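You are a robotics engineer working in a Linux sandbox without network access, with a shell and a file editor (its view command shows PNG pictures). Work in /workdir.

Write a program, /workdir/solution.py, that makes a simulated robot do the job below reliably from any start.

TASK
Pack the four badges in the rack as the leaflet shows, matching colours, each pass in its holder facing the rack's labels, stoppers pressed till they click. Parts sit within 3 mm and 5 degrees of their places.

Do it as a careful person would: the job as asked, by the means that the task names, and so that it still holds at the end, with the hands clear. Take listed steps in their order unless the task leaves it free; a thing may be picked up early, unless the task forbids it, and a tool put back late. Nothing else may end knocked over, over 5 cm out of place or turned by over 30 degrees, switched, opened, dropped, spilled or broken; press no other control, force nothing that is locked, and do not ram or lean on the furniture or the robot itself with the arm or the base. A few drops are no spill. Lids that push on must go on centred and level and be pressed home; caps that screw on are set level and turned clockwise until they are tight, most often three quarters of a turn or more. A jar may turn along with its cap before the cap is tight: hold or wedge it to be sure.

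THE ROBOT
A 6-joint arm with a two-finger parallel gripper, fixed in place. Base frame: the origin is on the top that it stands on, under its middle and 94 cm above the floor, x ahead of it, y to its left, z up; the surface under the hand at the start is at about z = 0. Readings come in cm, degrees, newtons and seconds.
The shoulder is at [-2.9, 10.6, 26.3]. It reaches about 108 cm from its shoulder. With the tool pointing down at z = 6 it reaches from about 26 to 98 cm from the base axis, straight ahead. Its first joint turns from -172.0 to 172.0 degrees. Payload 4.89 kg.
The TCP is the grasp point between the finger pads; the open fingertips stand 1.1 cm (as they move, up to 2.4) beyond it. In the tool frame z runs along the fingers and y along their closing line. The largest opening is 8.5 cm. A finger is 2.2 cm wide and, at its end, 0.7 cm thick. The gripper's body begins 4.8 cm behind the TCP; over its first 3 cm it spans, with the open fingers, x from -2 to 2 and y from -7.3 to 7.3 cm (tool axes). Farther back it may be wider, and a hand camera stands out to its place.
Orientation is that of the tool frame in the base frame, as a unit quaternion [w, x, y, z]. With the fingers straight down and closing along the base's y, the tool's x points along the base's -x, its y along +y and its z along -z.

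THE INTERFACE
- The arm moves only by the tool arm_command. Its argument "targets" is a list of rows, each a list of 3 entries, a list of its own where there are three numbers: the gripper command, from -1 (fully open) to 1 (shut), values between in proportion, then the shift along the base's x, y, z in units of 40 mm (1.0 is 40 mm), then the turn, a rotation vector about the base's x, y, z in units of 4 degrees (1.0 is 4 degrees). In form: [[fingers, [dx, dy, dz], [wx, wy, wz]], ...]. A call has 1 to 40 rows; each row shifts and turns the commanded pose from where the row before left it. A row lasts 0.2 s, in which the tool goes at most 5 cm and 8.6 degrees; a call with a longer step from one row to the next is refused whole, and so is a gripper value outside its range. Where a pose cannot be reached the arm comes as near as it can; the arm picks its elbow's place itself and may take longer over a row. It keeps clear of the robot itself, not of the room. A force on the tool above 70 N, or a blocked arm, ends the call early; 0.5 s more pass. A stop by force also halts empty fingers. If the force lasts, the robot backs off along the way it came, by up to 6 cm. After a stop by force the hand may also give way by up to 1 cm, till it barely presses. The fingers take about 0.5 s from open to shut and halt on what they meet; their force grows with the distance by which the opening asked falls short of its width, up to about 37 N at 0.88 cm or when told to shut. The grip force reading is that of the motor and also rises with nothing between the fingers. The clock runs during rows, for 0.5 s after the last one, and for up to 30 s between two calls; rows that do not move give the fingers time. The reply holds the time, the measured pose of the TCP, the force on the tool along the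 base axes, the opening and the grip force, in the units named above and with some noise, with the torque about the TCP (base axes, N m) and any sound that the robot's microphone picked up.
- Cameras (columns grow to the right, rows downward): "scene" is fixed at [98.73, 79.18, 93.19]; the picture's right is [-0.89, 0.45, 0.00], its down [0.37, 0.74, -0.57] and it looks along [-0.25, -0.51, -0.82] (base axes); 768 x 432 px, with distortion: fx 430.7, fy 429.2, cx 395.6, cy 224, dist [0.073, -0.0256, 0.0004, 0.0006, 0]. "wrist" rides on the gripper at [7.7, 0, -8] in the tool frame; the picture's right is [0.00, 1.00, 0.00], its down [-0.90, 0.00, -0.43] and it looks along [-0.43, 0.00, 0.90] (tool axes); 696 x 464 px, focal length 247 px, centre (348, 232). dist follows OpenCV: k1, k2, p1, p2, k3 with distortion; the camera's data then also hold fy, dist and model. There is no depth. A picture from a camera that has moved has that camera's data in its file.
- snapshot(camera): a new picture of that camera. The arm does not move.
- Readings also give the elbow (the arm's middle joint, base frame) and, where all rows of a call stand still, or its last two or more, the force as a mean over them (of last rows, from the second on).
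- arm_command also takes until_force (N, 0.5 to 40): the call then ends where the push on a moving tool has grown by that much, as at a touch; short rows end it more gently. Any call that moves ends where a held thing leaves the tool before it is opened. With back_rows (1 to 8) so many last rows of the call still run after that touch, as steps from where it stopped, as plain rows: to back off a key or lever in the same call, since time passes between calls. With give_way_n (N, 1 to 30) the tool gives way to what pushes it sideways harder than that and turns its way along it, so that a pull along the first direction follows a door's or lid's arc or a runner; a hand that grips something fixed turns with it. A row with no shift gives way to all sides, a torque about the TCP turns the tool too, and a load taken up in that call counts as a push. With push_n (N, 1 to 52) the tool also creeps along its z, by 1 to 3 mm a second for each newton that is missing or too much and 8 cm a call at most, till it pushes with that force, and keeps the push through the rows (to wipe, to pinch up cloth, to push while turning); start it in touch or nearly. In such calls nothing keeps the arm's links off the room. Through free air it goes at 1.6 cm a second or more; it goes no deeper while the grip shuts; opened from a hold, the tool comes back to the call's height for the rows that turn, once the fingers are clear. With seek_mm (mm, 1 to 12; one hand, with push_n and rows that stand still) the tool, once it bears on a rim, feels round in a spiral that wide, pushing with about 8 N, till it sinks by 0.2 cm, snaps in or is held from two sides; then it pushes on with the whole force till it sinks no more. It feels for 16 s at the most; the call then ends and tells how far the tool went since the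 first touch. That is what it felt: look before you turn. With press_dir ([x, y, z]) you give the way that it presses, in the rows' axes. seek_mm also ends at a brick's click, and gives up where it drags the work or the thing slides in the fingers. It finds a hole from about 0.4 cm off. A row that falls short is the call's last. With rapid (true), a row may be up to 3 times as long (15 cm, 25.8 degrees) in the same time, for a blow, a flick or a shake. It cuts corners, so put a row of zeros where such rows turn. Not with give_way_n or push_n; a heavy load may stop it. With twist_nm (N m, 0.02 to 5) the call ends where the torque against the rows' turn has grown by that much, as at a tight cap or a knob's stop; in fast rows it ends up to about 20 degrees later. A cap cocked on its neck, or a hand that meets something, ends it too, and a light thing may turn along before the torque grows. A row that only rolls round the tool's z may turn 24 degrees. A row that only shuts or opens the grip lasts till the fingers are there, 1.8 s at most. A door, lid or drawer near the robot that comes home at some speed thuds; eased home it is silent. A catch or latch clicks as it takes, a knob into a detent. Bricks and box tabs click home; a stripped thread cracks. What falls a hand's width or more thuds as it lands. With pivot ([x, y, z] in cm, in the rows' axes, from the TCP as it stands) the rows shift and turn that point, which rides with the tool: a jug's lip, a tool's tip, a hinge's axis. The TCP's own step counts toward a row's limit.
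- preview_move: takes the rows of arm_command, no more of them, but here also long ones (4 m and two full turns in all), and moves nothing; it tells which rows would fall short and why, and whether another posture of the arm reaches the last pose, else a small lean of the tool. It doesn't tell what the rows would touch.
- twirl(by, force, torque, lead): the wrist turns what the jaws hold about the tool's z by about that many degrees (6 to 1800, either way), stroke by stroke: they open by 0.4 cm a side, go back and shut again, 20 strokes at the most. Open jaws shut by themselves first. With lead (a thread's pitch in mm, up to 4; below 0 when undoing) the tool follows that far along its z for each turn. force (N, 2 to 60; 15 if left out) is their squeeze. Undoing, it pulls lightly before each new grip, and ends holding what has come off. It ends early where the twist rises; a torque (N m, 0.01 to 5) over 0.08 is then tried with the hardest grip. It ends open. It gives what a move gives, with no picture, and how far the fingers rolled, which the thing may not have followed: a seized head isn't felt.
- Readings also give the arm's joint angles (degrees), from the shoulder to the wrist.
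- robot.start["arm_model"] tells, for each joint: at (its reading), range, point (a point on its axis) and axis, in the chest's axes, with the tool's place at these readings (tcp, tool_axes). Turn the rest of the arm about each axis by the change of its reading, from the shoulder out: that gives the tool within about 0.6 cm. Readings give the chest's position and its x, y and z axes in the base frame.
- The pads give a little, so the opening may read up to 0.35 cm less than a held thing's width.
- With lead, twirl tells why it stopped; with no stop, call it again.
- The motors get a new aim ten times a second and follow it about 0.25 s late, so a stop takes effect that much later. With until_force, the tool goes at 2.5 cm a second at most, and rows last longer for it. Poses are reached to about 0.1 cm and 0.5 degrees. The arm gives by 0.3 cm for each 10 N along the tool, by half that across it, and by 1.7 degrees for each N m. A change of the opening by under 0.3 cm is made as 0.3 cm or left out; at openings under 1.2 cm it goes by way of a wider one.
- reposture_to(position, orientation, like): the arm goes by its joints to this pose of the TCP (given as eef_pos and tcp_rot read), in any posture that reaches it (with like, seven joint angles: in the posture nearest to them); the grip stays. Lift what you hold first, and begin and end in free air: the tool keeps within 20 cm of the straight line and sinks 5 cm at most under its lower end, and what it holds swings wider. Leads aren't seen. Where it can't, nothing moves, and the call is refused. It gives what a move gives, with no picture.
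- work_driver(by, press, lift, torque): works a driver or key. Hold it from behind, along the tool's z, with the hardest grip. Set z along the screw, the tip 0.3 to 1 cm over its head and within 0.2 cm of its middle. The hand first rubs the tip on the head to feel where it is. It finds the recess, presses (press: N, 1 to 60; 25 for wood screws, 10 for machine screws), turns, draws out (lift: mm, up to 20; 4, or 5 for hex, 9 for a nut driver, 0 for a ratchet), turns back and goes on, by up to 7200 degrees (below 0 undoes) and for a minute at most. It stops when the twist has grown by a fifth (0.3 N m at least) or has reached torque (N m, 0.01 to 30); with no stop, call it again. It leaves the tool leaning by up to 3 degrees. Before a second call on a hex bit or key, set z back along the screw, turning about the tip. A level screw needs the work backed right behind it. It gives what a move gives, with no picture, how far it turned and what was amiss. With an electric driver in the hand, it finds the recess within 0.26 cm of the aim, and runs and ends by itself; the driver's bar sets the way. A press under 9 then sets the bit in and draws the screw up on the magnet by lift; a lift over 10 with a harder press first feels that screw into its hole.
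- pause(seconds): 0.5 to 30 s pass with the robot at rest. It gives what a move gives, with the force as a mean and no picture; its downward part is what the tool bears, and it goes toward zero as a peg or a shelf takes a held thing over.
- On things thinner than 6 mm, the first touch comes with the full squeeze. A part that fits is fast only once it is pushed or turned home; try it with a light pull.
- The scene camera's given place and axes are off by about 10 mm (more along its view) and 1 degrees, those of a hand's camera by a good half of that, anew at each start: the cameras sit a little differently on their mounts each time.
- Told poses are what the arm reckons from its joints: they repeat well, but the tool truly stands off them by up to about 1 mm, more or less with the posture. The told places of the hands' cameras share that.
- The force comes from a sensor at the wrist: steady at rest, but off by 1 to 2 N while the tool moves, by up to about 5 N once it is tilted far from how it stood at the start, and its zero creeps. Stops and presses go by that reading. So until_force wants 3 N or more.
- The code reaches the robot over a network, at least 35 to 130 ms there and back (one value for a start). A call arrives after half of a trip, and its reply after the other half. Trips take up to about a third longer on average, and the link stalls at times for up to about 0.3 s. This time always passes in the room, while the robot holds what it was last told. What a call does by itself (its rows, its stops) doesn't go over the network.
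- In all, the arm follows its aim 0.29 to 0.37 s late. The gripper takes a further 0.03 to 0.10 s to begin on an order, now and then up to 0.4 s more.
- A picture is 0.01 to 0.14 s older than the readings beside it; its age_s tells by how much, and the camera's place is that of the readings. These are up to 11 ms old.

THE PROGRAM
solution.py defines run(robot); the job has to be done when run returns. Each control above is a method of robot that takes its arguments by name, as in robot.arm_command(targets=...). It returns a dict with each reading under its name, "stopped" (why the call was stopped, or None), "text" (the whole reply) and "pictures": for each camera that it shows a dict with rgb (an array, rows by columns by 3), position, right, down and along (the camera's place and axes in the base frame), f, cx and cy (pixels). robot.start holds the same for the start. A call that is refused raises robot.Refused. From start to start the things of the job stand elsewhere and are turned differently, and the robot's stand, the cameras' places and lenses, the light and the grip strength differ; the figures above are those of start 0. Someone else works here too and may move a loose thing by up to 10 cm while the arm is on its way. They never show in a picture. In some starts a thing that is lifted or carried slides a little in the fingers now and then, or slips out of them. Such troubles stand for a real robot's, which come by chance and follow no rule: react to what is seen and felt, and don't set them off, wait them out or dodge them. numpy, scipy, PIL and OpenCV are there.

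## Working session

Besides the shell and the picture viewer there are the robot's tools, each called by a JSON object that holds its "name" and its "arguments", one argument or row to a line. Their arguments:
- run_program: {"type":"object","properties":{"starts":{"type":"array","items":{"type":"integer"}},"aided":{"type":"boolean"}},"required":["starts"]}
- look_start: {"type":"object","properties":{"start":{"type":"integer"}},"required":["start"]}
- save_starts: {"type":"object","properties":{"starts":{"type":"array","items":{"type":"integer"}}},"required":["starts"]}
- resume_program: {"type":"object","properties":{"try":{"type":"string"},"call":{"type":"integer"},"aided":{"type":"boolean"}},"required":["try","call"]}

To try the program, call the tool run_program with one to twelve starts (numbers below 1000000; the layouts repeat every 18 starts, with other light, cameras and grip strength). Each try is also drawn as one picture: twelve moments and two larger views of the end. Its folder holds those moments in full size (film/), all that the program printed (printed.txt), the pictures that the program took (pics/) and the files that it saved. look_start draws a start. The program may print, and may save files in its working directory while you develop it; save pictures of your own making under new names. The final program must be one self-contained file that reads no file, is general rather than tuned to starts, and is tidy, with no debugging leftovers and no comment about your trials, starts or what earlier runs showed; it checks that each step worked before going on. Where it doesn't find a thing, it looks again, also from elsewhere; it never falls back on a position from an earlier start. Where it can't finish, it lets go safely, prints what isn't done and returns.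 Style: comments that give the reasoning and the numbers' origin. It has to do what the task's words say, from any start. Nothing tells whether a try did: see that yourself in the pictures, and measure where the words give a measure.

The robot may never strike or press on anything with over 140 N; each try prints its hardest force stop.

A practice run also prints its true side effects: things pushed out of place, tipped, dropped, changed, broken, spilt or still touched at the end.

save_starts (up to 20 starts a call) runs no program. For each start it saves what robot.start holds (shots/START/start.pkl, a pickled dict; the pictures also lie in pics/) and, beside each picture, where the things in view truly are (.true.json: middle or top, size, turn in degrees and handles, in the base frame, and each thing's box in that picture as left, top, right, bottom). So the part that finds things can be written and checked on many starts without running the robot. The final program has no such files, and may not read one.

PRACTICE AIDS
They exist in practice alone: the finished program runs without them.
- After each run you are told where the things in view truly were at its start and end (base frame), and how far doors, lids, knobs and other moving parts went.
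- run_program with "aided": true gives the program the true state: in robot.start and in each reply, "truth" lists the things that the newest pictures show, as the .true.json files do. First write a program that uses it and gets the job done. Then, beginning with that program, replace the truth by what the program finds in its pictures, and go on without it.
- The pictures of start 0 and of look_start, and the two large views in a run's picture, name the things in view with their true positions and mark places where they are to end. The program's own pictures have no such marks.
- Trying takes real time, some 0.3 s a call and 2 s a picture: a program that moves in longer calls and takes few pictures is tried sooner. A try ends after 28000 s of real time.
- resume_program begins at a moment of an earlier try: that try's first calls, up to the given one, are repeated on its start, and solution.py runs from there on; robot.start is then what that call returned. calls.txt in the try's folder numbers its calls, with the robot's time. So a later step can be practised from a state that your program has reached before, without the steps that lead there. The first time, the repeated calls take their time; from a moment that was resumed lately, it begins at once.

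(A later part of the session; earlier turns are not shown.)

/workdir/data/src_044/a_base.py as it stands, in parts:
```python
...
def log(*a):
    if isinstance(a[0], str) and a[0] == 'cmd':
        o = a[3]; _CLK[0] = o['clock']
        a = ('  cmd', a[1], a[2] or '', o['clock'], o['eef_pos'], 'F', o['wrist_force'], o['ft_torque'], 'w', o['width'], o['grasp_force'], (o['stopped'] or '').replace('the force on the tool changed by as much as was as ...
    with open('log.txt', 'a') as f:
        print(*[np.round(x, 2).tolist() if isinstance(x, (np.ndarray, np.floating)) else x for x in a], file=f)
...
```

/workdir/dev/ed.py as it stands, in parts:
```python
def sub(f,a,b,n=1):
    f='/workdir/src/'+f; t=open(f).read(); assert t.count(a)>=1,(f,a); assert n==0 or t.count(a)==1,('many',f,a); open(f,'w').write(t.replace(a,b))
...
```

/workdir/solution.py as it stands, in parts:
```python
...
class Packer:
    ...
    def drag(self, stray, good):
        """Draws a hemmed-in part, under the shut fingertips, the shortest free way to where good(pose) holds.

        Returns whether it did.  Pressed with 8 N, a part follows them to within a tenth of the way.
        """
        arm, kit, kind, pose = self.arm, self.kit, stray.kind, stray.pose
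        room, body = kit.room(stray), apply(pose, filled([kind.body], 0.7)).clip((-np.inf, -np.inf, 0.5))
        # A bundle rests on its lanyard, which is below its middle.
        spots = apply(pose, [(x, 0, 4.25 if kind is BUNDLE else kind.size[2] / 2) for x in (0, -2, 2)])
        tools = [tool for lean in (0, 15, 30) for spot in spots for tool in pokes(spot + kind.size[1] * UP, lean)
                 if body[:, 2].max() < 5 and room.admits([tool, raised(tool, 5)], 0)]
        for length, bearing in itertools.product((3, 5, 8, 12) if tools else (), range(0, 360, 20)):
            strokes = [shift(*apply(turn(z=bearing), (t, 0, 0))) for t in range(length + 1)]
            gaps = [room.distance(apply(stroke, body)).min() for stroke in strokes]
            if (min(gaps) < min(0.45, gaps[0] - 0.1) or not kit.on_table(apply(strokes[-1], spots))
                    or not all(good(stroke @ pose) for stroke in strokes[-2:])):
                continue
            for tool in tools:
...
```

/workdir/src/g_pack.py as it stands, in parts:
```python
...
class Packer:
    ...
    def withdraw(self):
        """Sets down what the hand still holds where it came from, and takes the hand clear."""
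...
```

```bash
cd /workdir; cat src/g_pack.py
```

```text
# -------------------------------------------------------------------------------- packing

CARRY = 26.5                            # a part's top over its pocket: the tallest clears the sleeves, the camera sees the rack
# Where to try, in cm along and across the pocket, as long as a part lands on a rim.
FEEL = [(0, 0), (0, 0), (0.3, 0), (-0.3, 0), (0, 0.2), (0, -0.2), (0.6, 0), (-0.6, 0), (1.0, 0), (-1.0, 0)]


class Packer:
    def __init__(self, robot):
        self.arm = Arm(robot)
        self.kit = Kit(self.arm)
        self.grasp = None               # the tool's pose in the frame of the thing that it holds
        self.origin = None              # where that thing was taken from, and by which hold

    def pocket(self, k, turned):
        return self.kit.rack @ shift(POCKET_X[k]) @ turn(z=turned)

    def plan(self, kind, pose, name, pockets, most):
        """(grasp, pocket, turn) with the least lean that serves both to take a part and to put it in."""
        room, hold = self.kit.room(name), kind.hold
        heights = (1.2 if kind is SLEEVE else RIM + hold.depth - hold.top, CARRY - hold.top)
        for pair in itertools.batched(grasps(hold, most), 2):
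            options = []
            for grasp in pair:
                way_in = [above(pose @ grasp, z) for z in (0, 2, 4)] + [raised(pose @ grasp, max(hold.top + 2, 6))]
                if room.admits(way_in, hold.opening):
                    roll = inverse(pose @ grasp)[5]
                    for k, turned in itertools.product(pockets, (0,) if kind in MARKS else (0, 180)):
                        tools = [self.pocket(k, turned) @ shift(z=z) @ grasp for z in heights]
                        if self.kit.room(name, k).admits(tools, hold.opening):
                            # The far pockets come first, since the arm would have to lean over the near ones.
                            way = abs(self.arm.joints[5] - roll) + abs(roll - inverse(tools[0])[5])
                            options.append((-reach_of(tools[0]) // 3, way, (grasp, k, turned)))
            if options:
                return min(options, key=lambda option: option[:2])[2]
        return None

    def hover(self, pose, grasp, hold):
        """Brings the open hand just over a grasp and takes a picture there."""
        _TAG[0] = 'hover'  #DBG
        self.arm.grip(hold.opening)
        self.arm.travel(above(pose @ grasp, hold.depth + 3), self.kit.room())
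        return self.arm.look()

    def take(self, pose, grasp, hold, slack):
        """Goes down on a thing and grips it; gives it up again if the width isn't right."""
        arm, tool = self.arm, pose @ grasp
        # Across a sleeve's width the jaws have only 0.1 cm to spare, so they feel their way over it.
        for _ in range(9 if hold.opening - hold.width < 0.5 else 1):
            arm.straight(above(tool, hold.depth + 2.5))
            torque = arm.reply["ft_torque"]
            if arrived := arm.straight(tool, step=0.3, until_force=5) or gap(arm.pose, tool)[0] < 0.2:
                break
            # The twist tells which finger has landed; the hand shifts that way.
            side = np.sign(np.cross(UP, np.subtract(arm.reply["ft_torque"], torque)) @ tool[:3, 1])
            log('! landed', side, arm.pose[2, 3] - tool[2, 3], np.subtract(arm.reply["ft_torque"], torque))  #DBG
            tool = tool @ shift(y=0.08 * side)
        if arrived:
            arm.grip(0)
        if not arrived or abs(arm.opening - hold.width) > min(slack, hold.width * 0.6):
            felt = f"the grip read {arm.opening} cm" if arrived else arm.reply["stopped"]
            self.let_go(hold)
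            raise Lost(felt)
        # The pads line the thing up between them; in their plane it stays as it stood.
        move, spin = step_between(np.eye(4), inv(tool) @ arm.pose)
        self.grasp, arm.held = grasp @ shift(move[0], 0, move[2]) @ turn(y=spin[1]), arm.opening
        self.origin = pose, hold

    def lift(self, kind):
        arm = self.arm
        _TAG[0] = 'gripped ' + kind.name; self.arm.look(); _HELD[:] = kind.name, self.grasp, kind.size[2]; tcheck('gripped', kind.name, self.arm.pose @ inv(self.grasp), kind.size[2])  #DBG
        arm.load = apply(inv(self.grasp), filled([kind.body], 2.5))
        if not arm.rise(max(kind.size[2] + 2, 6), step=1.5):
            raise Trouble(f"stopped while lifting: {arm.reply['stopped']}")

    def let_go(self, hold):
        _HELD[:] = []  #DBG
        self.arm.grip(hold.opening if hold.width > 1 else 1.6)
        self.arm.straight(above(self.arm.aim, hold.depth + 3))

    def bring(self, kind, k, turned):
        """Carries the held part over its pocket, and sees that the rack is still there."""
        def go_over():
            arm.travel(self.pocket(k, turned) @ shift(z=CARRY - height) @ self.grasp, kit.room())

        arm, kit = self.arm, self.kit
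        half_x, half_y, height = kind.size
        moved = np.inf
        for _ in range(4):
            go_over()
            _TAG[0] = 'over pocket'  #DBG
            view, pose = arm.look(), arm.pose @ inv(self.grasp)
            tcheck('carried', kind.name, pose, height)  #DBG
            if kind is SLEEVE and (slid := slid_sleeve(view, pose)) is not None:
                log('! slid in hand', *step_between(pose, slid)); tcheck('carried', kind.name, slid, height)  #DBG
                pose, self.grasp = slid, inv(slid) @ arm.pose
                go_over()
            held = [(pose, [block(0, 0, half_x, half_y + 0.2, -0.5, height)])]
            seen = kit.rack if moved < 1 else confirm(view, RACK, kit.rack, kit.rack_hiders(held))
            if seen is not None:
                kit.rack = seen
                return self.pocket(k, turned)
            moved = kit.study_rack()
        raise Trouble("the rack does not stay in its place")

    def put(self, place, x, y, z, step=0.5, force=6):
        """Moves the held part's foot to a spot in the place's frame, or to a touch; returns the height it got to."""
        self.arm.straight(place @ shift(x, y, z) @ self.grasp, step, until_force=force)
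        log('   foot', (x, y, z), apply(inv(place) @ self.arm.pose @ inv(self.grasp), (0, 0, 0)))  #DBG
        return self.foot()

    def enter(self, place, y, rim, depth, firm=4):
        """Lowers the held part past a rim, feeling round if it lands on it; returns the x that worked."""
        for attempt, (dx, dy) in enumerate(FEEL):
            if self.put(place, dx, y + dy, rim + 2.0) > rim + 2.5:
                raise Trouble("something is in the way over the pocket")
            foot = self.put(place, dx, y + dy, rim - depth, 0.15, force=4)
            if rim - depth + 0.15 <= foot < rim - 0.15:     # in the rim's chamfer, which will centre it
                foot = self.put(place, dx, y + dy, rim - depth - 0.3, 0.15, force=firm)
            if foot < rim - depth + 0.15:
                return dx
            self.arm.rise(1.2)
            if attempt == 0:
                self.gauge(place, rim)
        raise Trouble("the part would not go in")

    def gauge(self, place, rim):
        """Sets the held part down on the rim's front wall, to feel how far it has slid in the fingers."""
        self.put(place, 0, 0.9, rim + 2.0)
        foot = self.put(place, 0, 0.9, rim - 0.4, 0.15, force=4)
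        log('! gauge', foot - rim)  #DBG
        if foot > rim + 0.1:
            self.grasp = raised(self.grasp, foot - rim)
        self.arm.rise(1.0)

    def insert_sleeve(self, place):
        x = self.enter(place, 0, 4.0, 1.0, firm=15)
        if not 0.5 < self.put(place, x / 2, 0, 0, 0.2, force=12) < 2.5:
            raise Trouble("the sleeve did not come down on its pocket's floor")

    def insert_bundle(self, place):
        # The gripped plate lies 0.1 behind the bundle's middle.
        x = self.enter(place, -0.1, RIM, 1.0)
        foot = RIM + 0.25 + BUNDLE.hold.depth - BUNDLE.hold.top
        if self.put(place, x, -0.1, foot, 0.4, force=5) > foot + 0.3:
            raise Trouble("the bundle stuck in its sleeve")

    def insert_pass(self, place):
        """The holder's slot is 0.18 wide and the holder has 0.25 of play, so the slot can't be aimed
        at.  The pass goes down in front of the holder's plate, backs up to it and follows it in."""
        self.enter(place, 0.45, RIM, 2.0)
        for x in (0, 0.25, -0.25, 0.5, -0.5, 0.8, -0.8):
            self.put(place, x, 0.3, 10.6)
            self.put(place, x, -0.18, 10.6, 0.2)
            if self.put(place, x, -0.18, 8.6, 0.12, force=3.5) < 8.8:
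                break
            self.put(place, x, -0.18, 10.6)
        else:
            raise Trouble("the pass did not find its holder's slot")
        foot = RIM + 0.25 + PASS.hold.depth - PASS.hold.top
        self.put(place, x, 0.05, 8.3, 0.2, force=3.5)
        if self.put(place, x, 0.05, foot, 0.25, force=3.5) > foot + 0.3:
            raise Trouble("the pass stuck in its holder")
        # The holder may have landed 0.35 off the middle.  The pass, with 0.14 of play in it, shoves it back.
        for x in (0.2, -0.2, 0.14, -0.14, 0):
            self.put(place, x, 0.05, foot, 0.1, force=3.5)

    def insert_stopper(self, place):
        """Returns whether it clicked; that takes about 20 N."""
        self.enter(place, 0, RIM, 0.35, firm=10)
        self.arm.rise(-3.0, 0.12, until_force=28)
        return bool(self.arm.reply.get("heard"))

    def press(self, opening, height, force):
        """Lowers the empty fingertips to a height, or until they press with a force; returns how low they got."""
        def tips():
            return apply(arm.pose, [(x, 0, finger_tip(opening)) for x in (-1.1, 1.1)])[:, 2].min()

        arm = self.arm
        arm.grip(opening)
        start = arm.aim
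        arm.rise(height - tips(), 0.25, until_force=force)
        reached = tips()
        log('   pressed', reached, arm.reply.get('heard'))  #DBG
        arm.straight(start)
        return reached

    def foot(self):
        """The height of the held part's foot, or of where it would be."""
        return (self.arm.pose @ inv(self.grasp))[2, 3]

    def insert(self, kind, k, turned):
        """Gets the held part into its place at pocket k; returns whether something clicked."""
        method = (self.insert_sleeve, self.insert_bundle, self.insert_pass, self.insert_stopper)[STEPS.index(kind)]
        for tries_left in (2, 1, 0):
            place = self.bring(kind, k, turned)
            try:
                return method(place)
            except Lost:
                # From so low a part can only have fallen into its place.
                if self.foot() > {SLEEVE: 3.5, PASS: 9.0}.get(kind, RIM - 0.2):
                    raise
                return False
            except Trouble as trouble:
                log('! insert', trouble)  #DBG
                self.arm.rise(CARRY - kind.size[2] - self.foot(), step=1)
                if not tries_left:
                    raise
                self.kit.study_rack()

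    def install(self, kind, k, turned):
        """Puts the held part in at pocket k, lets go of it, and feels that it has gone all the way down."""
        clicked = self.insert(kind, k, turned)
        self.let_go(kind.hold)
        # Half open, the fingertips bear on a sleeve's walls; shut, they fit between them.
        opening, top, force = {SLEEVE: (1.2, RIM, 12), STOPPER: (0, RIM + 1.1, 30)}.get(kind, (0, RIM, 6))
        for tries_left in () if clicked else (1, 0):
            reached = self.press(opening, top - 0.3 - force / 30, force)
            if kind not in MARKS and reached < top - 0.45:
                raise Lost(f"the {kind.name} was not felt in its place")
            if reached < top + 0.3:
                break
            if not tries_left:
                raise Stuck(f"a {kind.name} stands too high in its place")
        self.kit.packed[k] += 1
        _TAG[0] = 'placed ' + kind.name; self.arm.look(); tcheck(f'placed {bool(clicked)}', kind.name, self.pocket(k, turned) @ shift(z={SLEEVE: 1.2, BUNDLE: 1.5, PASS: 1.9, STOPPER: 12.2}[kind]), kind.size[2])  #DBG

    def pack_from(self, kind):
        """Takes one more part from its stand to the rack."""
        kit, stand = self.kit, self.kit.stands[kind]
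        if not stand.studied:
            kit.study(kind)
        open_pockets = [k for k in range(4) if kit.packed[k] == STEPS.index(kind)]

        def plan(slot, most):
            pockets = [k for k in open_pockets if stand.parts[slot][0] in (None, kit.labels[k])]
            return self.plan(kind, stand.part(slot), (kind, slot), pockets, most)

        slots = sorted(stand.parts, key=lambda slot: reach_of(stand.part(slot)))
        slot, chosen = next(((slot, found) for slot in slots if (found := plan(slot, 30))), (None, None))
        if not chosen:
            if len(slots) < 4 and any(self.pull_nearer(stand, lambda: all(plan(slot, most) for slot in slots[::-1]))
                                      for most in (20, 30)):
                return
            slot, chosen = next(((slot, found) for slot in slots if (found := plan(slot, 55))), (None, None))
        if not chosen:
            raise Trouble(f"no {kind.name} is within reach")
        grasp, k, turned = chosen
        log('== take', kind.name, slot, stand.parts[slot], 'pocket', k, 'lean', np.degrees(np.arccos(-grasp[2, 2])))  #DBG
        pose = self.approach(stand, inv(stand.pose) @ stand.part(slot), grasp, kind.hold)
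        with self.minding(Stray(kind, stand.parts.pop(slot)[0])):
            self.take(pose, grasp, kind.hold, 0.12)
            self.lift(kind)
            self.install(kind, k, turned)

    @contextlib.contextmanager
    def minding(self, stray):
        """If the work on a part fails, sets it down again unless it has fallen, and looks where it is."""
        try:
            yield
        except Trouble:
            self.put_back()
            self.look_for(stray)
            raise

    def put_back(self):
        """Sets down what the hand holds where it came from."""
        with contextlib.suppress(Lost):
            if self.arm.held:
                log('! put back')  #DBG
                pose, hold = self.origin
                self.arm.travel(raised(pose @ self.grasp, 8), self.kit.room())
                self.arm.straight(raised(pose @ self.grasp, -0.4), step=0.3, until_force=4)
                self.let_go(hold)

    def look_for(self, stray):
        """Finds a part that the hand has just lost or set down."""
        _HELD[:] = []; log('! lost', self.arm.pose[:3, 3], [(t['name'][:12], t['centre'], t['tilt']) for t in _TRUTH[0] or [] if t['tilt'] > 4])  #DBG
        spot = self.arm.pose[:3, 3]
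        self.arm.rise(np.clip(22 - spot[2], 0, 8))
        if stray not in self.kit.strays:
            self.kit.strays.append(stray)
        self.kit.track_down(stray, spot)

    def pack_stray(self, stray):
        """Takes a fallen part to the rack, or first stands it up.  Returns False if no grip serves."""
        kit, kind, stray.fresh = self.kit, stray.kind, False
< truncated lines 290-387 >
...okes = [shift(*apply(turn(z=bearing), (t, 0, 0))) for t in range(length + 1)]
            gaps = [room.distance(apply(stroke, body)).min() for stroke in strokes]
            if (min(gaps) < min(0.45, gaps[0] - 0.1) or not kit.on_table(apply(strokes[-1], spots))
                    or not all(good(stroke @ pose) for stroke in strokes[-2:])):
                continue
            for tool in tools:
                if room.admits([stroke @ tool for stroke in strokes] + [raised(strokes[-1] @ tool, 5)], 0):
                    log('== drag', kind.name, length, bearing, 'lean', np.degrees(np.arccos(-tool[2, 2])))  #DBG
                    with self.minding(stray):
                        arm.grip(0)
                        arm.travel(raised(tool, 5), kit.room())
                        arm.straight(raised(tool, -0.8), step=0.2, until_force=4)
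                        if gap(arm.pose, tool)[0] > 0.6:
                            raise Trouble(f"the fingertips did not come down on the {kind.name}")
                        arm.follow([], rest=4, push_n=8, press_dir=[0, 0, -1])
                        arm.straight(strokes[-1] @ arm.aim, step=0.3, push_n=8, press_dir=[0, 0, -1])
                    stray.pose = strokes[-1] @ pose
                    self.look_for(stray)
                    return True
        return False

    def set_down(self, berth):
        """Lowers the held part to a touch; if it lands on a gap's wall, it tries to either side."""
        arm = self.arm
        arm.travel(raised(berth @ self.grasp, 5), self.kit.room())
        for aside in (0, 0.4, -0.4, 0.8, -0.8):
            tool = berth @ shift(y=aside) @ self.grasp
            arm.straight(raised(tool, 3))
            arm.straight(raised(tool, -0.4), step=0.3, until_force=4)
            log('! set down', aside, arm.pose[2, 3] - tool[2, 3])  #DBG
            if arm.pose[2, 3] < tool[2, 3] + 1:
                return
            arm.rise(1)

    def approach(self, stand, where, grasp, hold):
        """Hovers over a pose in a stand's frame and sees that the stand is still there; returns that pose."""
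        view = self.hover(stand.pose @ where, grasp, hold)
        seen = confirm(view, stand.kind.stand, stand.pose, self.kit.stand_hiders(stand))
        if seen is not None:
            stand.pose = seen
        elif self.kit.study(stand.kind) > 1:
            raise Trouble(f"the stand of the {stand.kind.name}s has been moved")
        else:
            self.hover(stand.pose @ where, grasp, hold)
        if hold is stand.kind.hold: tcheck('to take', stand.kind.name, stand.pose @ where, stand.kind.size[2])  #DBG
        return stand.pose @ where

    def pull_nearer(self, stand, good):
        """Slides a stand the shortest free way to where good() holds.  Returns whether it did."""
        start = stand.pose
        inward = np.degrees(np.arctan2(*(SHOULDER - start[:3, 3])[1::-1]))
        moves = itertools.product(range(2, 19, 2), range(-60, 61, 20), range(-75, 76, 15))
        for length, bearing, spin in sorted(moves, key=lambda m: m[0] + abs(m[1]) / 60 + abs(m[2]) / 8):
            goal = shift(*apply(turn(z=inward + bearing), (length, 0, 0))) @ start @ turn(z=spin)
            if self.slides_freely(stand, goal):
                stand.pose = goal
                fine = good()
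                stand.pose = start
                if fine and self.slide(stand, goal):
                    stand.home = start if stand.home is None else stand.home
                    return True
        return False

    def slides_freely(self, stand, goal):
        kind = stand.kind
        room = self.kit.room(kind, *((kind, slot) for slot in stand.parts))
        rim = filled([block(0, 0, *kind.base, 1.5, 1.5)], 1.5)
        gaps = [room.distance(apply(between(stand.pose, goal, t), rim)).min() for t in np.linspace(0, 1, 9)]
        return min(gaps) > min(1.0, gaps[0] - 0.1) and self.kit.on_table(apply(goal, corners_of(*block(0, 0, 7, 6, 0, 0))))

    def slide(self, stand, goal):
        """Slides a stand by an empty slot's wall.  Returns False if there is no such grip."""
        kind, start = stand.kind, stand.pose
        rooms = []
        for stand.pose in (goal, between(start, goal, 0.5), start):
            rooms.append((stand.pose, self.kit.room(kind)))
        for grasp, (x, y) in itertools.product(grasps(kind.handle, 50), set(kind.slots) - set(stand.parts)):
            grasp = shift(x, y + np.sign(y) * kind.handle_offset) @ grasp
            if (all(room.admits([pose @ grasp, raised(pose @ grasp, 4.5)], kind.handle.opening) for pose, room in rooms)
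                    and abs(inverse(start @ grasp)[5] - inverse(goal @ grasp)[5]) < 120):
                break
        else:
            return False
        log('== slide', kind.name, xyy(inv(start) @ goal), (x, y), 'lean', np.degrees(np.arccos(-grasp[2, 2])))  #DBG
        self.take(self.approach(stand, np.eye(4), grasp, kind.handle), grasp, kind.handle, 0.3)
        rows = 1 + int(max(np.divide(gap(stand.pose, goal), (0.5, 2))))
        way = [between(stand.pose, goal, (k + 1) / rows) @ self.grasp for k in range(rows)]
        try:
            self.arm.follow(way, until_force=12)
        finally:
            reached = self.arm.pose @ inv(self.grasp)
            stand.pose = flat(*reached[:2, 3], yaw_of(reached))
            log('! slid', xyy(inv(goal) @ reached), self.arm.reply['stopped'] and 'stopped')  #DBG
            self.arm.grip(kind.handle.opening)
            self.let_go(kind.handle)
        return True

    def pack_stopper(self):
        """Takes one more stopper to the rack; the farthest pocket, which is the hardest to serve, has first pick."""
        kit = self.kit
        if not kit.stoppers:
            kit.seek_stoppers()
        pockets = sorted((k for k in range(4) if kit.packed[k] == 3), key=lambda k: -reach_of(self.pocket(k, 0)))
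        plans = ((n, self.plan(STOPPER, pose, (STOPPER, n), [k], most))
                 for k in pockets for most in (0, 10, 20, 35) for n, pose in enumerate(kit.stoppers))
        n, chosen = next((plan for plan in plans if plan[1]), (0, None))
        if not chosen:
            return self.fetch_stopper(n, pockets[0])
        grasp, k, turned = chosen
        log('== take stopper', xyy(kit.stoppers[n]), 'pocket', k, 'lean', np.degrees(np.arccos(-grasp[2, 2])))  #DBG
        with self.at_stopper(n, grasp, STOPPER.hold) as pose:
            self.take(pose, grasp, STOPPER.hold, 0.12)
        with self.minding(Stray(STOPPER, None)):
            self.lift(STOPPER)
            self.install(STOPPER, k, turned)

    @contextlib.contextmanager
    def at_stopper(self, n, grasp, hold):
        """Hovers over a stopper and gives its exact pose; if the work on it fails, looks where it went."""
        kit = self.kit
        view = self.hover(kit.stoppers[n], grasp, hold)
        pose = kit.stoppers.pop(n)
        fit = locate([view], STOPPER_HEAD, pose, 1.5, 10, lambda _: kit.hiders(), wooden=False)
        log('stopper check', xyy(inv(pose) @ fit.pose), fit.support)  #DBG
        try:
            if fit.support < FOUND:
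                raise Trouble("a stopper is not where it was")
            tcheck('to take', 'stopper', fit.pose, 1.7)  #DBG
            yield fit.pose
        except Trouble:
            kit.refind_stopper(pose, 14)
            raise

    def roomiest(self, n, options, spare):
        """Of (cost, grasp, hold) for a stopper, the (grasp, hold) that best keeps the arm clear; or None."""
        pose, room, merits = self.kit.stoppers[n], self.kit.room((STOPPER, n)), []
        for cost, grasp, hold in options:
            if room.admits([pose @ grasp, raised(pose @ grasp, 6)], hold.opening, spare):
                merits.append((min(room.clearance(inverse(pose @ grasp), hold.opening), 0.75) - cost, (grasp, hold)))
        log('roomiest', len(merits), max([m[0] for m in merits], default=0))  #DBG
        return max(merits, key=lambda merit: merit[0], default=(0, None))[1]

    def drag_stopper(self, n):
        """Draws a stopper that no grip reaches nearer, with the shut fingertips pressing on its near end."""
        arm, kit, pose = self.arm, self.kit, self.kit.stoppers[n]
        end = min((shift(x, 0, STOPPER.hold.top) for x in (-3.9, 3.9)), key=lambda end: reach_of(pose @ end))
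        inward = (SHOULDER - apply(pose @ end, (0, 0, 0))) * (1, 1, 0)
        outward = np.degrees(np.arctan2(-inward[1], -inward[0])) - yaw_of(pose)
        hold = Hold(STOPPER.hold.top, 0, 0, 0)
        # The hand leans away from the robot, so the lower finger's outer edge is what touches.
        touches = [(abs(skew) / 400, end @ turn(z=outward + skew) @ turn(y=-lean) @ turn(z=90 * side) @ DOWN
                    @ shift(0, -0.7 * side, -finger_tip(0)), hold)
                   for skew in range(-30, 31, 10) for lean in range(20, 56, 5) for side in (-1, 1)]
        spare = -0.25                   # as a last resort, it uses up what the arm's model has in hand
        grasp, _ = self.roomiest(n, touches, spare) or (None, None)
        stroke = shift(*inward * 2 / np.linalg.norm(inward))    # the fingertips slide too: it follows by 0.4 cm
        if grasp is None or not kit.room((STOPPER, n)).admits([stroke @ pose @ grasp], 0, spare):
            raise Trouble("a stopper lies out of reach")
        log('== drag stopper', xyy(pose), 'lean', np.degrees(np.arccos(-grasp[2, 2])))  #DBG
        with self.at_stopper(n, grasp, hold) as pose:
            arm.straight(raised(pose @ grasp, 1))
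            if not arm.straight(raised(pose @ grasp, -0.5), step=0.1, until_force=4):
                arm.straight(stroke @ arm.aim, step=0.3, until_force=15)
            arm.rise(4)
        kit.refind_stopper(pose, 10)

    def fetch_stopper(self, n, k):
        """Takes a stopper that lies far off or hemmed in by any grip, and lays it where pocket k can be served."""
        kit, pose, room = self.kit, self.kit.stoppers[n], self.kit.room((STOPPER, n))
        # Farther off its middle than 2 cm, a skew grip would squeeze it out of the fingers.
        chosen = self.roomiest(n, (
            (abs(skew) / 400 + abs(x) / 40 + (1 + grasp[2, 2]) / 3, shift(x) @ turn(z=skew) @ grasp,
             STOPPER.hold._replace(opening=4.0 + abs(skew) / 13))
            for x in (0, -2, 2) for skew in range(-30, 31, 15) for grasp in grasps(STOPPER.hold, 55)), 0.05)
        if not chosen:
            return self.drag_stopper(n)
        grasp, hold = chosen
        for goal in kit.free_places(pose, 6, 4, (STOPPER, n)):
            if (room.admits([goal @ grasp, raised(goal @ grasp, 6)], hold.opening, 0.5)
                    and room.admits([raised(goal, z) @ next(grasps(STOPPER.hold, 0)) for z in (1.5, 12)], 8.5, 1.5)
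                    and self.plan(STOPPER, goal, (STOPPER, n), [k], 35)):
                break
        else:
            raise Trouble("there is no free place to lay a stopper")
        log('== fetch stopper', xyy(pose), 'to', xyy(goal), xyy(grasp), 'lean', np.degrees(np.arccos(-grasp[2, 2])))  #DBG
        with self.at_stopper(n, grasp, hold) as pose:
            self.take(pose, grasp, hold, 1.2)
        with self.minding(Stray(STOPPER, None)):
            self.lift(STOPPER)
            self.arm.travel(raised(goal @ self.grasp, 5), kit.room())
            self.put(goal, 0, 0, -0.2, 0.3, force=4)
            self.let_go(hold)
        kit.refind_stopper(goal, 8)

    def restore(self, stand):
        """Slides an emptied stand back to where it was pulled from."""
        if not self.slide(stand, stand.home):
            print(f"Not done: the stand of the {stand.kind.name}s could not be put back.")
        elif gap(stand.pose, stand.home)[0] > 2:
            raise Trouble("a stand stopped short of its place")
        stand.home = None

    def advance(self):
        kit, kind = self.kit, STEPS[min(self.kit.packed)]
        if not kit.explored:
            return kit.explore()
        away = [stand for stand in kit.stands.values() if stand.home is not None and not stand.parts]
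        if self.arm.blocked:            # only the leaflet is tall enough for that: it may have been moved
            self.arm.blocked = False
            kit.find_leaflet(kit.survey())
        if any(stray.fresh and self.pack_stray(stray) for stray in list(kit.strays)):
            return
        if kit.strays and not (kit.stoppers if kind is STOPPER else kit.stands[kind].parts):
            # With its neighbours gone, a part may be easier to see and to grip.
            stray = min(kit.strays, key=lambda stray: stray.searches)
            stray.searches += 1
            if stray.searches > 2:
                raise Stuck(f"a {kind.name} has fallen where it can't be found or gripped")
            kit.track_down(stray, stray.spot)
        elif away:
            self.restore(away[0])
        elif kind is STOPPER:
            self.pack_stopper()
        else:
            self.pack_from(kind)

    def pack(self):
        effort = collections.Counter()  # spent on each part: a setback counts three times as much as a step
        while min(self.kit.packed) < 4:
            effort[sum(self.kit.packed)] += 1
            try:
                self.advance()
            except Trouble as trouble:
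                _HELD[:] = []; log('! setback', trouble); _TAG[0] = 'setback'; self.arm.look(); log('! truth', [(t['name'][:12], t['centre'], t['tilt']) for t in _TRUTH[0] or [] if t['tilt'] > 4])  #DBG
                if self.arm.held:
                    raise
                effort[sum(self.kit.packed)] += 2
                print("Setback:", trouble)
            if max(effort.values()) > 18:
                raise Stuck("too many tries at one part")

    def withdraw(self):
        """Sets down what the hand still holds where it came from, and takes the hand clear."""
        arm = self.arm
        with contextlib.suppress(Trouble):
            self.put_back()
        with contextlib.suppress(Trouble):
            high = perch(arm.pose, 30)
            if high is not None:
                arm.travel(forward(high)[0], self.kit.room())

    def report(self):
        for k, done in enumerate(self.kit.packed):
            if done < 4:
                print(f"Not done: badge {k + 1} of 4 lacks its", ", ".join(kind.name for kind in STEPS[done:]))
        if min(self.kit.packed) == 4:
            print("All four badges are packed.")


def run(robot):
    packer = Packer(robot)
    _P[0] = packer  #DBG
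    try:
        packer.pack()
    except (Trouble, Stuck) as trouble:
        log('TROUBLE', trouble)  #DBG
        _TAG[0] = 'trouble'; packer.arm.look(); log('! truth', [(t['name'][:12], t['centre'], t['tilt']) for t in _TRUTH[0] or [] if t['tilt'] > 4])  #DBG
        print("Stopped:", trouble)
    packer.withdraw()
    packer.report()
    _TAG[0] = 'end'; packer.kit.rack is None or packer.kit.look_at(packer.kit.rack[:3, 3], yaw_of(packer.kit.rack) - 90, 12, 42, span=32 * packer.kit.rack[:3, 0]); log('cpu', time.process_time())  #DBG
```

```bash
cd /workdir; sed -n 286,392p src/g_pack.py
```

```text
    def pack_stray(self, stray):
        """Takes a fallen part to the rack, or first stands it up.  Returns False if no grip serves."""
        kit, kind, stray.fresh = self.kit, stray.kind, False
        pockets = [k for k in range(4) if kit.packed[k] == STEPS.index(kind) and stray.colour in (None, kit.labels[k])]

        def plan(pose):
            return self.plan(kind, pose, stray, pockets, 55)

        if kind is STOPPER and stray.pose[2, 2] > 0.98 and stray.pose[2, 3] < 0.3:     # it lies as the others do
            kit.strays.remove(stray)
            kit.stoppers.append(flat(*stray.pose[:2, 3], yaw_of(stray.pose)))
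            return True
        chosen = plan(stray.pose)
        if not chosen:
            return self.stand_up(stray, plan)
        grasp, k, turned = chosen
        log('== take stray', kind.name, 'pocket', k, 'lean', np.degrees(np.arccos(-grasp[2, 2])))  #DBG
        with self.minding(stray):
            self.take_stray(stray, grasp, kind.hold, 0.12)
            self.install(kind, k, turned)
        return True

    def take_stray(self, stray, grasp, hold, slack):
        self.hover(stray.pose, grasp, hold)
        self.take(stray.pose, grasp, hold, slack)
        self.kit.strays.remove(stray)
        self.lift(stray.kind)

    def berths(self, stray, plan):
        """Places to stand a fallen part up in, from which plan(pose) finds a grip on its top."""
        kit = self.kit
        if stray.kind not in MARKS:
            places = list(filter(plan, itertools.islice(kit.handy_places(stray, 5, 2), 64)))
            # Let go within 40 degrees of upright, a stopper settles on its plug.
            return places if stray.kind is SLEEVE else [laid(place, a) for a in (0, 12, -12, 25, -25) for place in places]
        # A flat part stands in the gap between two slots of the sleeves' empty stand, and leans either way.
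        kit.study(SLEEVE)
        gaps = [kit.stands[SLEEVE].pose @ shift(0, y, 1.0) @ turn(z=side) for y in (0, -3.8, 3.8) for side in (-90, 90)]
        ways = [(place, [lean for lean in (-20, 20) if plan(place @ turn(x=lean))]) for place in gaps]
        # Where only one way will do, it is set down with a bias to that side.
        return [place @ turn(x=0.3 * sum(leans)) for count in (2, 1) for place, leans in ways if len(leans) == count]

    def beds(self, stray):
        """Places to lay a fallen part down in the open: on either face, or on a side unless it is flat."""
        half_x, half_y, height = stray.kind.size
        for place in itertools.islice(self.kit.handy_places(stray, 4, height / 2), 400):
            if stray.kind is STOPPER:
                yield from (laid(place, angle) for angle in (90, -90, 105, -105))
            for rest in {SLEEVE: (0, 180, 90, 270), BUNDLE: (0, 180)}.get(stray.kind, ()):
                yield place @ shift(0, height / 2, half_x if rest % 180 else half_y) @ turn(x=90) @ turn(z=rest)

    def stand_up(self, stray, plan):
        """Stands a fallen part up; if no grip serves for that, lays it where one does.  Returns whether it could."""
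        def serves(pose, grasp, hold):
            tool = pose @ grasp
            # Down at a stopper's height, a hand that leans by over 50 degrees meets the table.
            return ((stray.kind is not STOPPER or tool[2, 2] < -0.64)
                    and room.admits([tool, above(tool, 2), above(tool, 4.5), raised(tool, 9)], hold.opening, 0.05))

        def moves(places):
            return ((place, pick) for place in places for pick in picks if serves(place, *pick))

        room = self.kit.room(stray)
        grips = grasps_by_ends() if stray.kind is STOPPER else list(grasps_fallen(stray.kind))
        picks = [grip for grip in grips if serves(stray.pose, *grip)]
        log('! picks', len(picks))  #DBG
        if not picks:
            return stray.kind is not PASS and self.drag(stray, lambda pose: any(serves(pose, *grip) for grip in grips))
        berths = self.berths(stray, plan)
        room = self.kit.room(stray)
        berth, pick = next(moves(berths), (None, None))
        if not pick:
            onward = [grip for grip in grips if any(serves(place, *grip) for place in berths)]
            log('! onward', len(berths), len(onward))  #DBG
            beds = (bed for bed in self.beds(stray) if any(serves(bed, *grip) for grip in onward))
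            berth, pick = next(moves(beds), (None, None))
        if not pick:
            return False
        log('== stand up', stray.kind.name, berth[:3, 3], berth[2, 2], 'grasp', pick[0][:3, 3], 'lean', np.degrees(np.arccos(-pick[0][2, 2])))  #DBG
        with self.minding(stray):
            self.take_stray(stray, *pick, 0.5)
            self.set_down(berth)
            _TAG[0] = 'set down'; self.arm.look(); tcheck('set', stray.kind.name, self.arm.pose @ inv(self.grasp), stray.kind.size[2])  #DBG
            self.let_go(pick[1])
        stray.pose = berth
        self.look_for(stray)
        return True

    def drag(self, stray, good):
        """Draws a hemmed-in part, under the shut fingertips, the shortest free way to where good(pose) holds.

        Returns whether it did.  Pressed with 8 N, a part follows them to within a tenth of the way.
        """
        arm, kit, kind, pose = self.arm, self.kit, stray.kind, stray.pose
        room, body = kit.room(stray), apply(pose, filled([kind.body], 0.7)).clip((-np.inf, -np.inf, 0.5))
        # A bundle rests on its lanyard, which is below its middle.
        spots = apply(pose, [(x, 0, 4.25 if kind is BUNDLE else kind.size[2] / 2) for x in (0, -2, 2)])
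        tools = [tool for lean in (0, 15, 30, 40, 50) for spot in spots for tool in pokes(spot + kind.size[1] * UP, lean)
                 if body[:, 2].max() < 5 and room.admits([tool, raised(tool, 5)], 0)]
        for length, bearing in itertools.product((3, 5, 8, 12) if tools else (), range(0, 360, 20)):
            strokes = [shift(*apply(turn(z=bearing), (t, 0, 0))) for t in range(length + 1)]
            gaps = [room.distance(apply(stroke, body)).min() for stroke in strokes]
            if (min(gaps) < min(0.45, gaps[0] - 0.1) or not kit.on_table(apply(strokes[-1], spots))
                    or not all(good(stroke @ pose) for stroke in strokes[-2:])):
                continue
            for tool in tools:
```

```bash
cd /workdir; cat src/a_base.py src/e_arm.py
```

```text
"""Packs four badges: sleeves, lanyard bundles, passes and stoppers, in the leaflet's order.

Lengths are in cm and angles in degrees; a pose is a 4 x 4 matrix in the base frame, and the
table top is z = 0.  Each thing's own frame has x along its width, y towards its front and its
origin in the middle of its foot.
"""
import collections
import contextlib
import functools
import itertools

import cv2
import numpy as np
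from scipy import fft
from scipy.spatial.transform import Rotation

UP = np.array([0.0, 0.0, 1.0])


class Trouble(Exception):
    """A step did not work; the text says what was seen or felt."""


class Lost(Trouble):
    """A part has left the fingers, or is not where they went for it."""


class Stuck(Exception):
    """The job can't be finished; the text says why."""


# ---------------------------------------------------------------------------------- poses

def shift(x=0.0, y=0.0, z=0.0):
    pose = np.eye(4)
    pose[:3, 3] = x, y, z
    return pose


def turn(x=0.0, y=0.0, z=0.0):
    """The pose that turns by this rotation vector."""
    pose = np.eye(4)
    pose[:3, :3] = cv2.Rodrigues(np.radians([x, y, z]).astype(float))[0]
    return pose


def flat(x, y, yaw):
    """A thing that stands on the table."""
    return shift(x, y) @ turn(z=yaw)


def inv(pose):
    back = np.eye(4)
    back[:3, :3] = pose[:3, :3].T
    back[:3, 3] = -pose[:3, 3] @ pose[:3, :3]
    return back


def apply(pose, points):
    return np.asarray(points, float) @ pose[:3, :3].T + pose[:3, 3]


def yaw_of(pose):
    return np.degrees(np.arctan2(pose[1, 0], pose[0, 0]))


def step_between(a, b):
    """The shift and the rotation vector, in base axes, that take pose a to pose b."""
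    return b[:3, 3] - a[:3, 3], Rotation.from_matrix(b[:3, :3] @ a[:3, :3].T).as_rotvec(degrees=True)


def gap(a, b):
    """How far two poses are apart: (cm, degrees)."""
    return tuple(np.linalg.norm(part) for part in step_between(a, b))


def between(a, b, t):
    move, spin = step_between(a, b)
    pose = turn(*spin * t) @ a
    pose[:3, 3] = a[:3, 3] + move * t
    return pose


def raised(pose, z):
    return shift(z=z) @ pose


def unit(vectors):
    return vectors / (np.linalg.norm(vectors, axis=-1, keepdims=True) + 1e-12)


def above(tool, distance):
    """The tool drawn back, as steeply up as the plane of its pads allows."""
    return shift(*distance * unit(UP - tool[2, 1] * tool[:3, 1])) @ tool


def pose_of(position, columns):
    pose = shift(*position)
    u, _, v = np.linalg.svd(np.array(columns, float).T)
    pose[:3, :3] = u @ v
    return pose


# Fingers straight down, closing along y; the camera is then on the -x side and looks towards +x.
DOWN = np.diag([-1.0, 1.0, -1.0, 1.0])
#DBG{
import pickle, time
_LOG = []; _N = [0]; _TRUTH = [None]; _TAG = ['']
def log(*a):
    if isinstance(a[0], str) and a[0] == 'cmd':
        o = a[3]; _CLK[0] = o['clock']
        a = ('  cmd', a[1], a[2] or '', o['clock'], o['eef_pos'], 'F', o['wrist_force'], o['ft_torque'], 'w', o['width'], o['grasp_force'], (o['stopped'] or '').replace('the force on the tool changed by as much as was asked; the commanded pose now lies on the row\'s line, as far along as the tool got', 'touch'), o.get('heard', ''))
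    with open('log.txt', 'a') as f:
        print(*[np.round(x, 2).tolist() if isinstance(x, (np.ndarray, np.floating)) else x for x in a], file=f)
_CLK = [0]
def keep(view, shot):
    view.number = _N[0]; _N[0] += 1; _TRUTH[0] = shot.get('truth'); view.truth = _TRUTH[0]
    pic = dict(shot['pictures']['wrist']); pic['rgb'] = cv2.imencode('.png', pic['rgb'])[1]
    pickle.dump(dict(picture=pic, width=view.opening, truth=view.truth, mount=view.mount.true, tag=_TAG[0], state=state()), open('v%03d.pkl' % view.number, 'wb'))
    log('look', view.number, _TAG[0], view.tool[:3, 3])
    return view
_HELD = []; _P = [None]; _LAST = [None]
def in_hand(arm):
    if _HELD and arm.reply.get('truth'):
        _TRUTH[0] = arm.reply['truth']; pose = arm.pose @ inv(_HELD[1]); T = tparts(_HELD[0]); c = apply(pose, (0, 0, _HELD[2] / 2))
        if T:
            t = min(T, key=lambda t: np.linalg.norm(t[1][:3, 3] - c))[0]; off = apply(inv(pose), t['centre']) - (0, 0, _HELD[2] / 2)
            if _LAST[0] is not None and (np.abs(off - _LAST[0])[[0, 2]].max() > 0.25): log('! hand', _CLK[0], arm.pose[2, 3].round(), off, 'tilt', t['tilt'], t['foot_top_z'], 'w', arm.opening, arm.reply['stopped'] or '', arm.reply.get('heard', ''))
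            _LAST[0] = off
    else: _LAST[0] = None
def state():
    if _P[0] is None: return None
    k = _P[0].kit
    return dict(rack=k.rack, leaflet=k.leaflet, stands={K.name: (s.pose, dict(s.parts)) for K, s in k.stands.items()}, stoppers=list(k.stoppers), strays=[(s.kind.name, s.colour, s.pose) for s in k.strays], packed=list(k.packed), labels=k.labels, grasp=_P[0].grasp)
def xyy(T): return np.array([T[0, 3], T[1, 3], yaw_of(T)])
def tparts(kind):
    return [(t, shift(*t['centre'])) for t in _TRUTH[0] or [] if [k for k in ('stand', 'stopper', 'sleeve', 'bundle', 'pass', '') if k in t['name']][0] == kind]
def tcheck(label, kind, pose, height):
    c = apply(pose, (0, 0, height / 2)); T = tparts(kind)
    if T:
        t = min(T, key=lambda t: np.linalg.norm(t[1][:3, 3] - c))[0]
        log('TRUE', label, t['name'], 'off', apply(inv(pose), t['centre']) - (0, 0, height / 2), 'yaw', round(float((t['yaw'] + 180 - yaw_of(pose) + 180) % 360 - 180), 1), 'tilt', t['tilt'], t['foot_top_z'])
#DBG}

# --------------------------------------------------------------------------------- moving

def perch(tool, height):
    """The joints for this tool pose raised to a height, and drawn in if that is out of reach."""
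    inward = np.r_[SHOULDER[:2] - tool[:2, 3], 0]
    for share in (0, 0.03, 0.06, 0.1, 0.15, 0.2, 0.3, -0.2, -0.5):
        joints = inverse(shift(*inward * share) @ raised(tool, max(height - tool[2, 3], 0)))
        if joints is not None:
            return joints
    return None


def climb(tool, height):
    """Joint angles straight up from a tool pose to a height, so close that a glide bows out by under 0.1 cm."""
    low = min(tool[2, 3], height)
    return [perch(tool, z) for z in np.linspace(height, low, 1 + int((height - low) / 7.9), endpoint=False)[::-1]]


def glide(start, goal):
    """Joint angles from start to goal, so close together that each step fits in one row."""
    probes = [forward(q)[0] for q in np.linspace(start, goal, 7)]
    rows = 6 * max(max(np.divide(gap(a, b), (4.0, 7.5))) for a, b in zip(probes, probes[1:]))
    return list(np.linspace(start, goal, 2 + int(rows))[1:])


class Arm:
    """The robot's moves and pictures, and its newest readings."""

    def __init__(self, robot):
        self.robot, self.reply, self.mount = robot, robot.start, Mount(robot.start)
        self.fingers, self.aim = -1.0, self.pose    # as commanded; each row counts from the aim
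        self.held = 0.0                 # the width of what it holds
        self.load = ()                  # points all through that, in the tool frame
        self.blocked = False            # whether one of its links has met something

    @property
    def pose(self):
        w, x, y, z = self.reply["tcp_rot"]
        return pose_of(self.reply["eef_pos"], Rotation.from_quat([x, y, z, w]).as_matrix().T)

    @property
    def joints(self):
        return np.delete(self.reply["joint angles"], 2)     # the third reading is a dummy

    @property
    def opening(self):
        return self.reply["width"]

    def follow(self, poses, rest=1, **options):
        """One row to each pose and some at rest.  Returns whether nothing stopped the arm."""
        rows = []
        for pose in poses:
            # The robot rounds each row to 0.01 cm; unless the aim does too, the errors add up.
            move, spin = (part.round(2) for part in step_between(self.aim, pose))
            rows.append([self.fingers, (move / 4).tolist(), (spin / 4).tolist()])
            self.aim = shift(*self.aim[:3, 3] + move) @ turn(*spin) @ shift(*-self.aim[:3, 3]) @ self.aim
        rows += [[self.fingers, [0, 0, 0], [0, 0, 0]]] * rest
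        for first in range(0, len(rows), 40):
            try:
                self.reply = self.robot.arm_command(targets=rows[first:first + 40], **options)
            except self.robot.Refused as refusal:
                self.aim = self.pose
                raise Trouble(f"a move was refused: {refusal}") from refusal
            log('cmd', len(rows), options, self.reply); in_hand(self)  #DBG
            if self.reply["stopped"] or "push_n" in options:    # then the robot has set the aim itself
                self.aim = self.pose
                self.blocked |= "blocked" in (self.reply["stopped"] or "")
            if self.held and (self.opening < self.held / 2 or "left the tool" in (self.reply["stopped"] or "")):
                self.held, self.load = 0.0, ()
                raise Lost("a part slipped out of the fingers")
            if self.reply["stopped"]:
                return False
        log('      lag', *step_between(self.aim, self.pose))  #DBG
        # Leaning, the arm gives by up to 0.07 cm for each newton that it pushes with.
        if gap(self.aim, self.pose)[0] > 1.5 + 0.07 * np.linalg.norm(self.reply["wrist_force"]):
            self.aim = self.pose
            raise Trouble("the arm fell short of its aim")
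        # A third of what is left over is a steady offset between the aim and the arm; the rest is scatter.
        self.aim = between(self.aim, self.pose, 0.33)
        return True

    def straight(self, target, step=2.0, **options):
        start = self.aim
        rows = 1 + int(max(np.divide(gap(start, target), (step, 3 * step))))
        if self.follow([between(start, target, (k + 1) / rows) for k in range(rows)], **options):
            return True
        if "on the row's line" in self.reply["stopped"]:    # a touch leaves the aim abreast of the tool
            way = step_between(start, target)[0]
            self.aim = between(start, target, step_between(start, self.pose)[0] @ way / (way @ way))
        return False

    def rise(self, height, step=2.0, **options):
        return self.straight(raised(self.aim, height), step, **options)

    def route(self, target, room):
        """Joint angles to the target: the direct way if it is clear, else over the top of things."""
        opening, load = np.ceil(self.opening * 2) / 2, self.load
        start, goal = self.joints, inverse(target)
        if goal is None:
            return None
        # The lagging arm cuts corners, so the way keeps 2 cm clear unless its ends have less, or else 0.8 cm less.
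        wanted = min(2.0, *(room.clearance(q, opening, load) - 0.2 for q in (start, goal)))
        for spare, height in itertools.product((wanted, np.clip(wanted - 0.8, 0.4, wanted)), (0, 22, 30, 38, 46, 56)):
            stops = [start, *(climb(self.pose, height) + climb(target, height)[::-1] if height else []), goal]
            if all(q is not None for q in stops):
                way = [q for a, b in zip(stops, stops[1:]) for q in glide(a, b)]
                halves = [(a + b) / 2 for a, b in zip([start, *way], way)]
                if all(room.clearance(q, opening, load) > spare for q in way + halves):
                    return way
        return None

    def travel(self, target, room):
        way = self.route(target, room)
        if way is None:
            raise Trouble("no clear way for the arm")
        if not self.follow([forward(q)[0] for q in way[:-1]] + [target], rest=2):
            raise Trouble(f"stopped on the way: {self.reply['stopped']}")

    def grip(self, opening):
        self.fingers, self.held, self.load = float(np.clip(1 - opening / 4.25, -1, 1)), 0.0, ()
        self.follow([], rest=2)

    def look(self):
        shot = self.robot.snapshot(camera="wrist")  #DBG
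        return keep(View(shot["pictures"]["wrist"], self.opening, self.mount), shot)  #DBG
        return View(self.robot.snapshot(camera="wrist")["pictures"]["wrist"], self.opening, self.mount)
```

```bash
cd /workdir/dev; cat > e_tmp.py <<'EOF'
from ed import *
sub('g_pack.py', "for lean in (0, 15, 30, 40, 50) for spot", "for lean in (0, 15, 30) for spot")
sub('g_pack.py', """        print("Stopped:", trouble)
    packer.withdraw()
""", """        print("Stopped:", trouble)
    except Exception as error:          # whatever went wrong, the hand still has to let go safely
        import traceback; log('TROUBLE', traceback.format_exc())  #DBG
        print("Stopped by an unforeseen error:", repr(error))
    packer.withdraw()
""")
EOF
cat ed.py; python e_tmp.py; cd ..; tail -22 src/g_pack.py; python build.py dbg; python -c "import solution"
```

```text
def sub(f,a,b,n=1):
    f='/workdir/src/'+f; t=open(f).read(); assert t.count(a)>=1,(f,a); assert n==0 or t.count(a)==1,('many',f,a); open(f,'w').write(t.replace(a,b))
def between(f,a,b,new):
    f='/workdir/src/'+f; t=open(f).read(); i=t.index(a); j=t.index(b,i); open(f,'w').write(t[:i]+new+t[j:])
        for k, done in enumerate(self.kit.packed):
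            if done < 4:
                print(f"Not done: badge {k + 1} of 4 lacks its", ", ".join(kind.name for kind in STEPS[done:]))
        if min(self.kit.packed) == 4:
            print("All four badges are packed.")


def run(robot):
    packer = Packer(robot)
    _P[0] = packer  #DBG
    try:
        packer.pack()
    except (Trouble, Stuck) as trouble:
        log('TROUBLE', trouble)  #DBG
        _TAG[0] = 'trouble'; packer.arm.look(); log('! truth', [(t['name'][:12], t['centre'], t['tilt']) for t in _TRUTH[0] or [] if t['tilt'] > 4])  #DBG
        print("Stopped:", trouble)
    except Exception as error:          # whatever went wrong, the hand still has to let go safely
        import traceback; log('TROUBLE', traceback.format_exc())  #DBG
        print("Stopped by an unforeseen error:", repr(error))
    packer.withdraw()
    packer.report()
    _TAG[0] = 'end'; packer.kit.rack is None or packer.kit.look_at(packer.kit.rack[:3, 3], yaw_of(packer.kit.rack) - 90, 12, 42, span=32 * packer.kit.rack[:3, 0]); log('cpu', time.process_time())  #DBG
```

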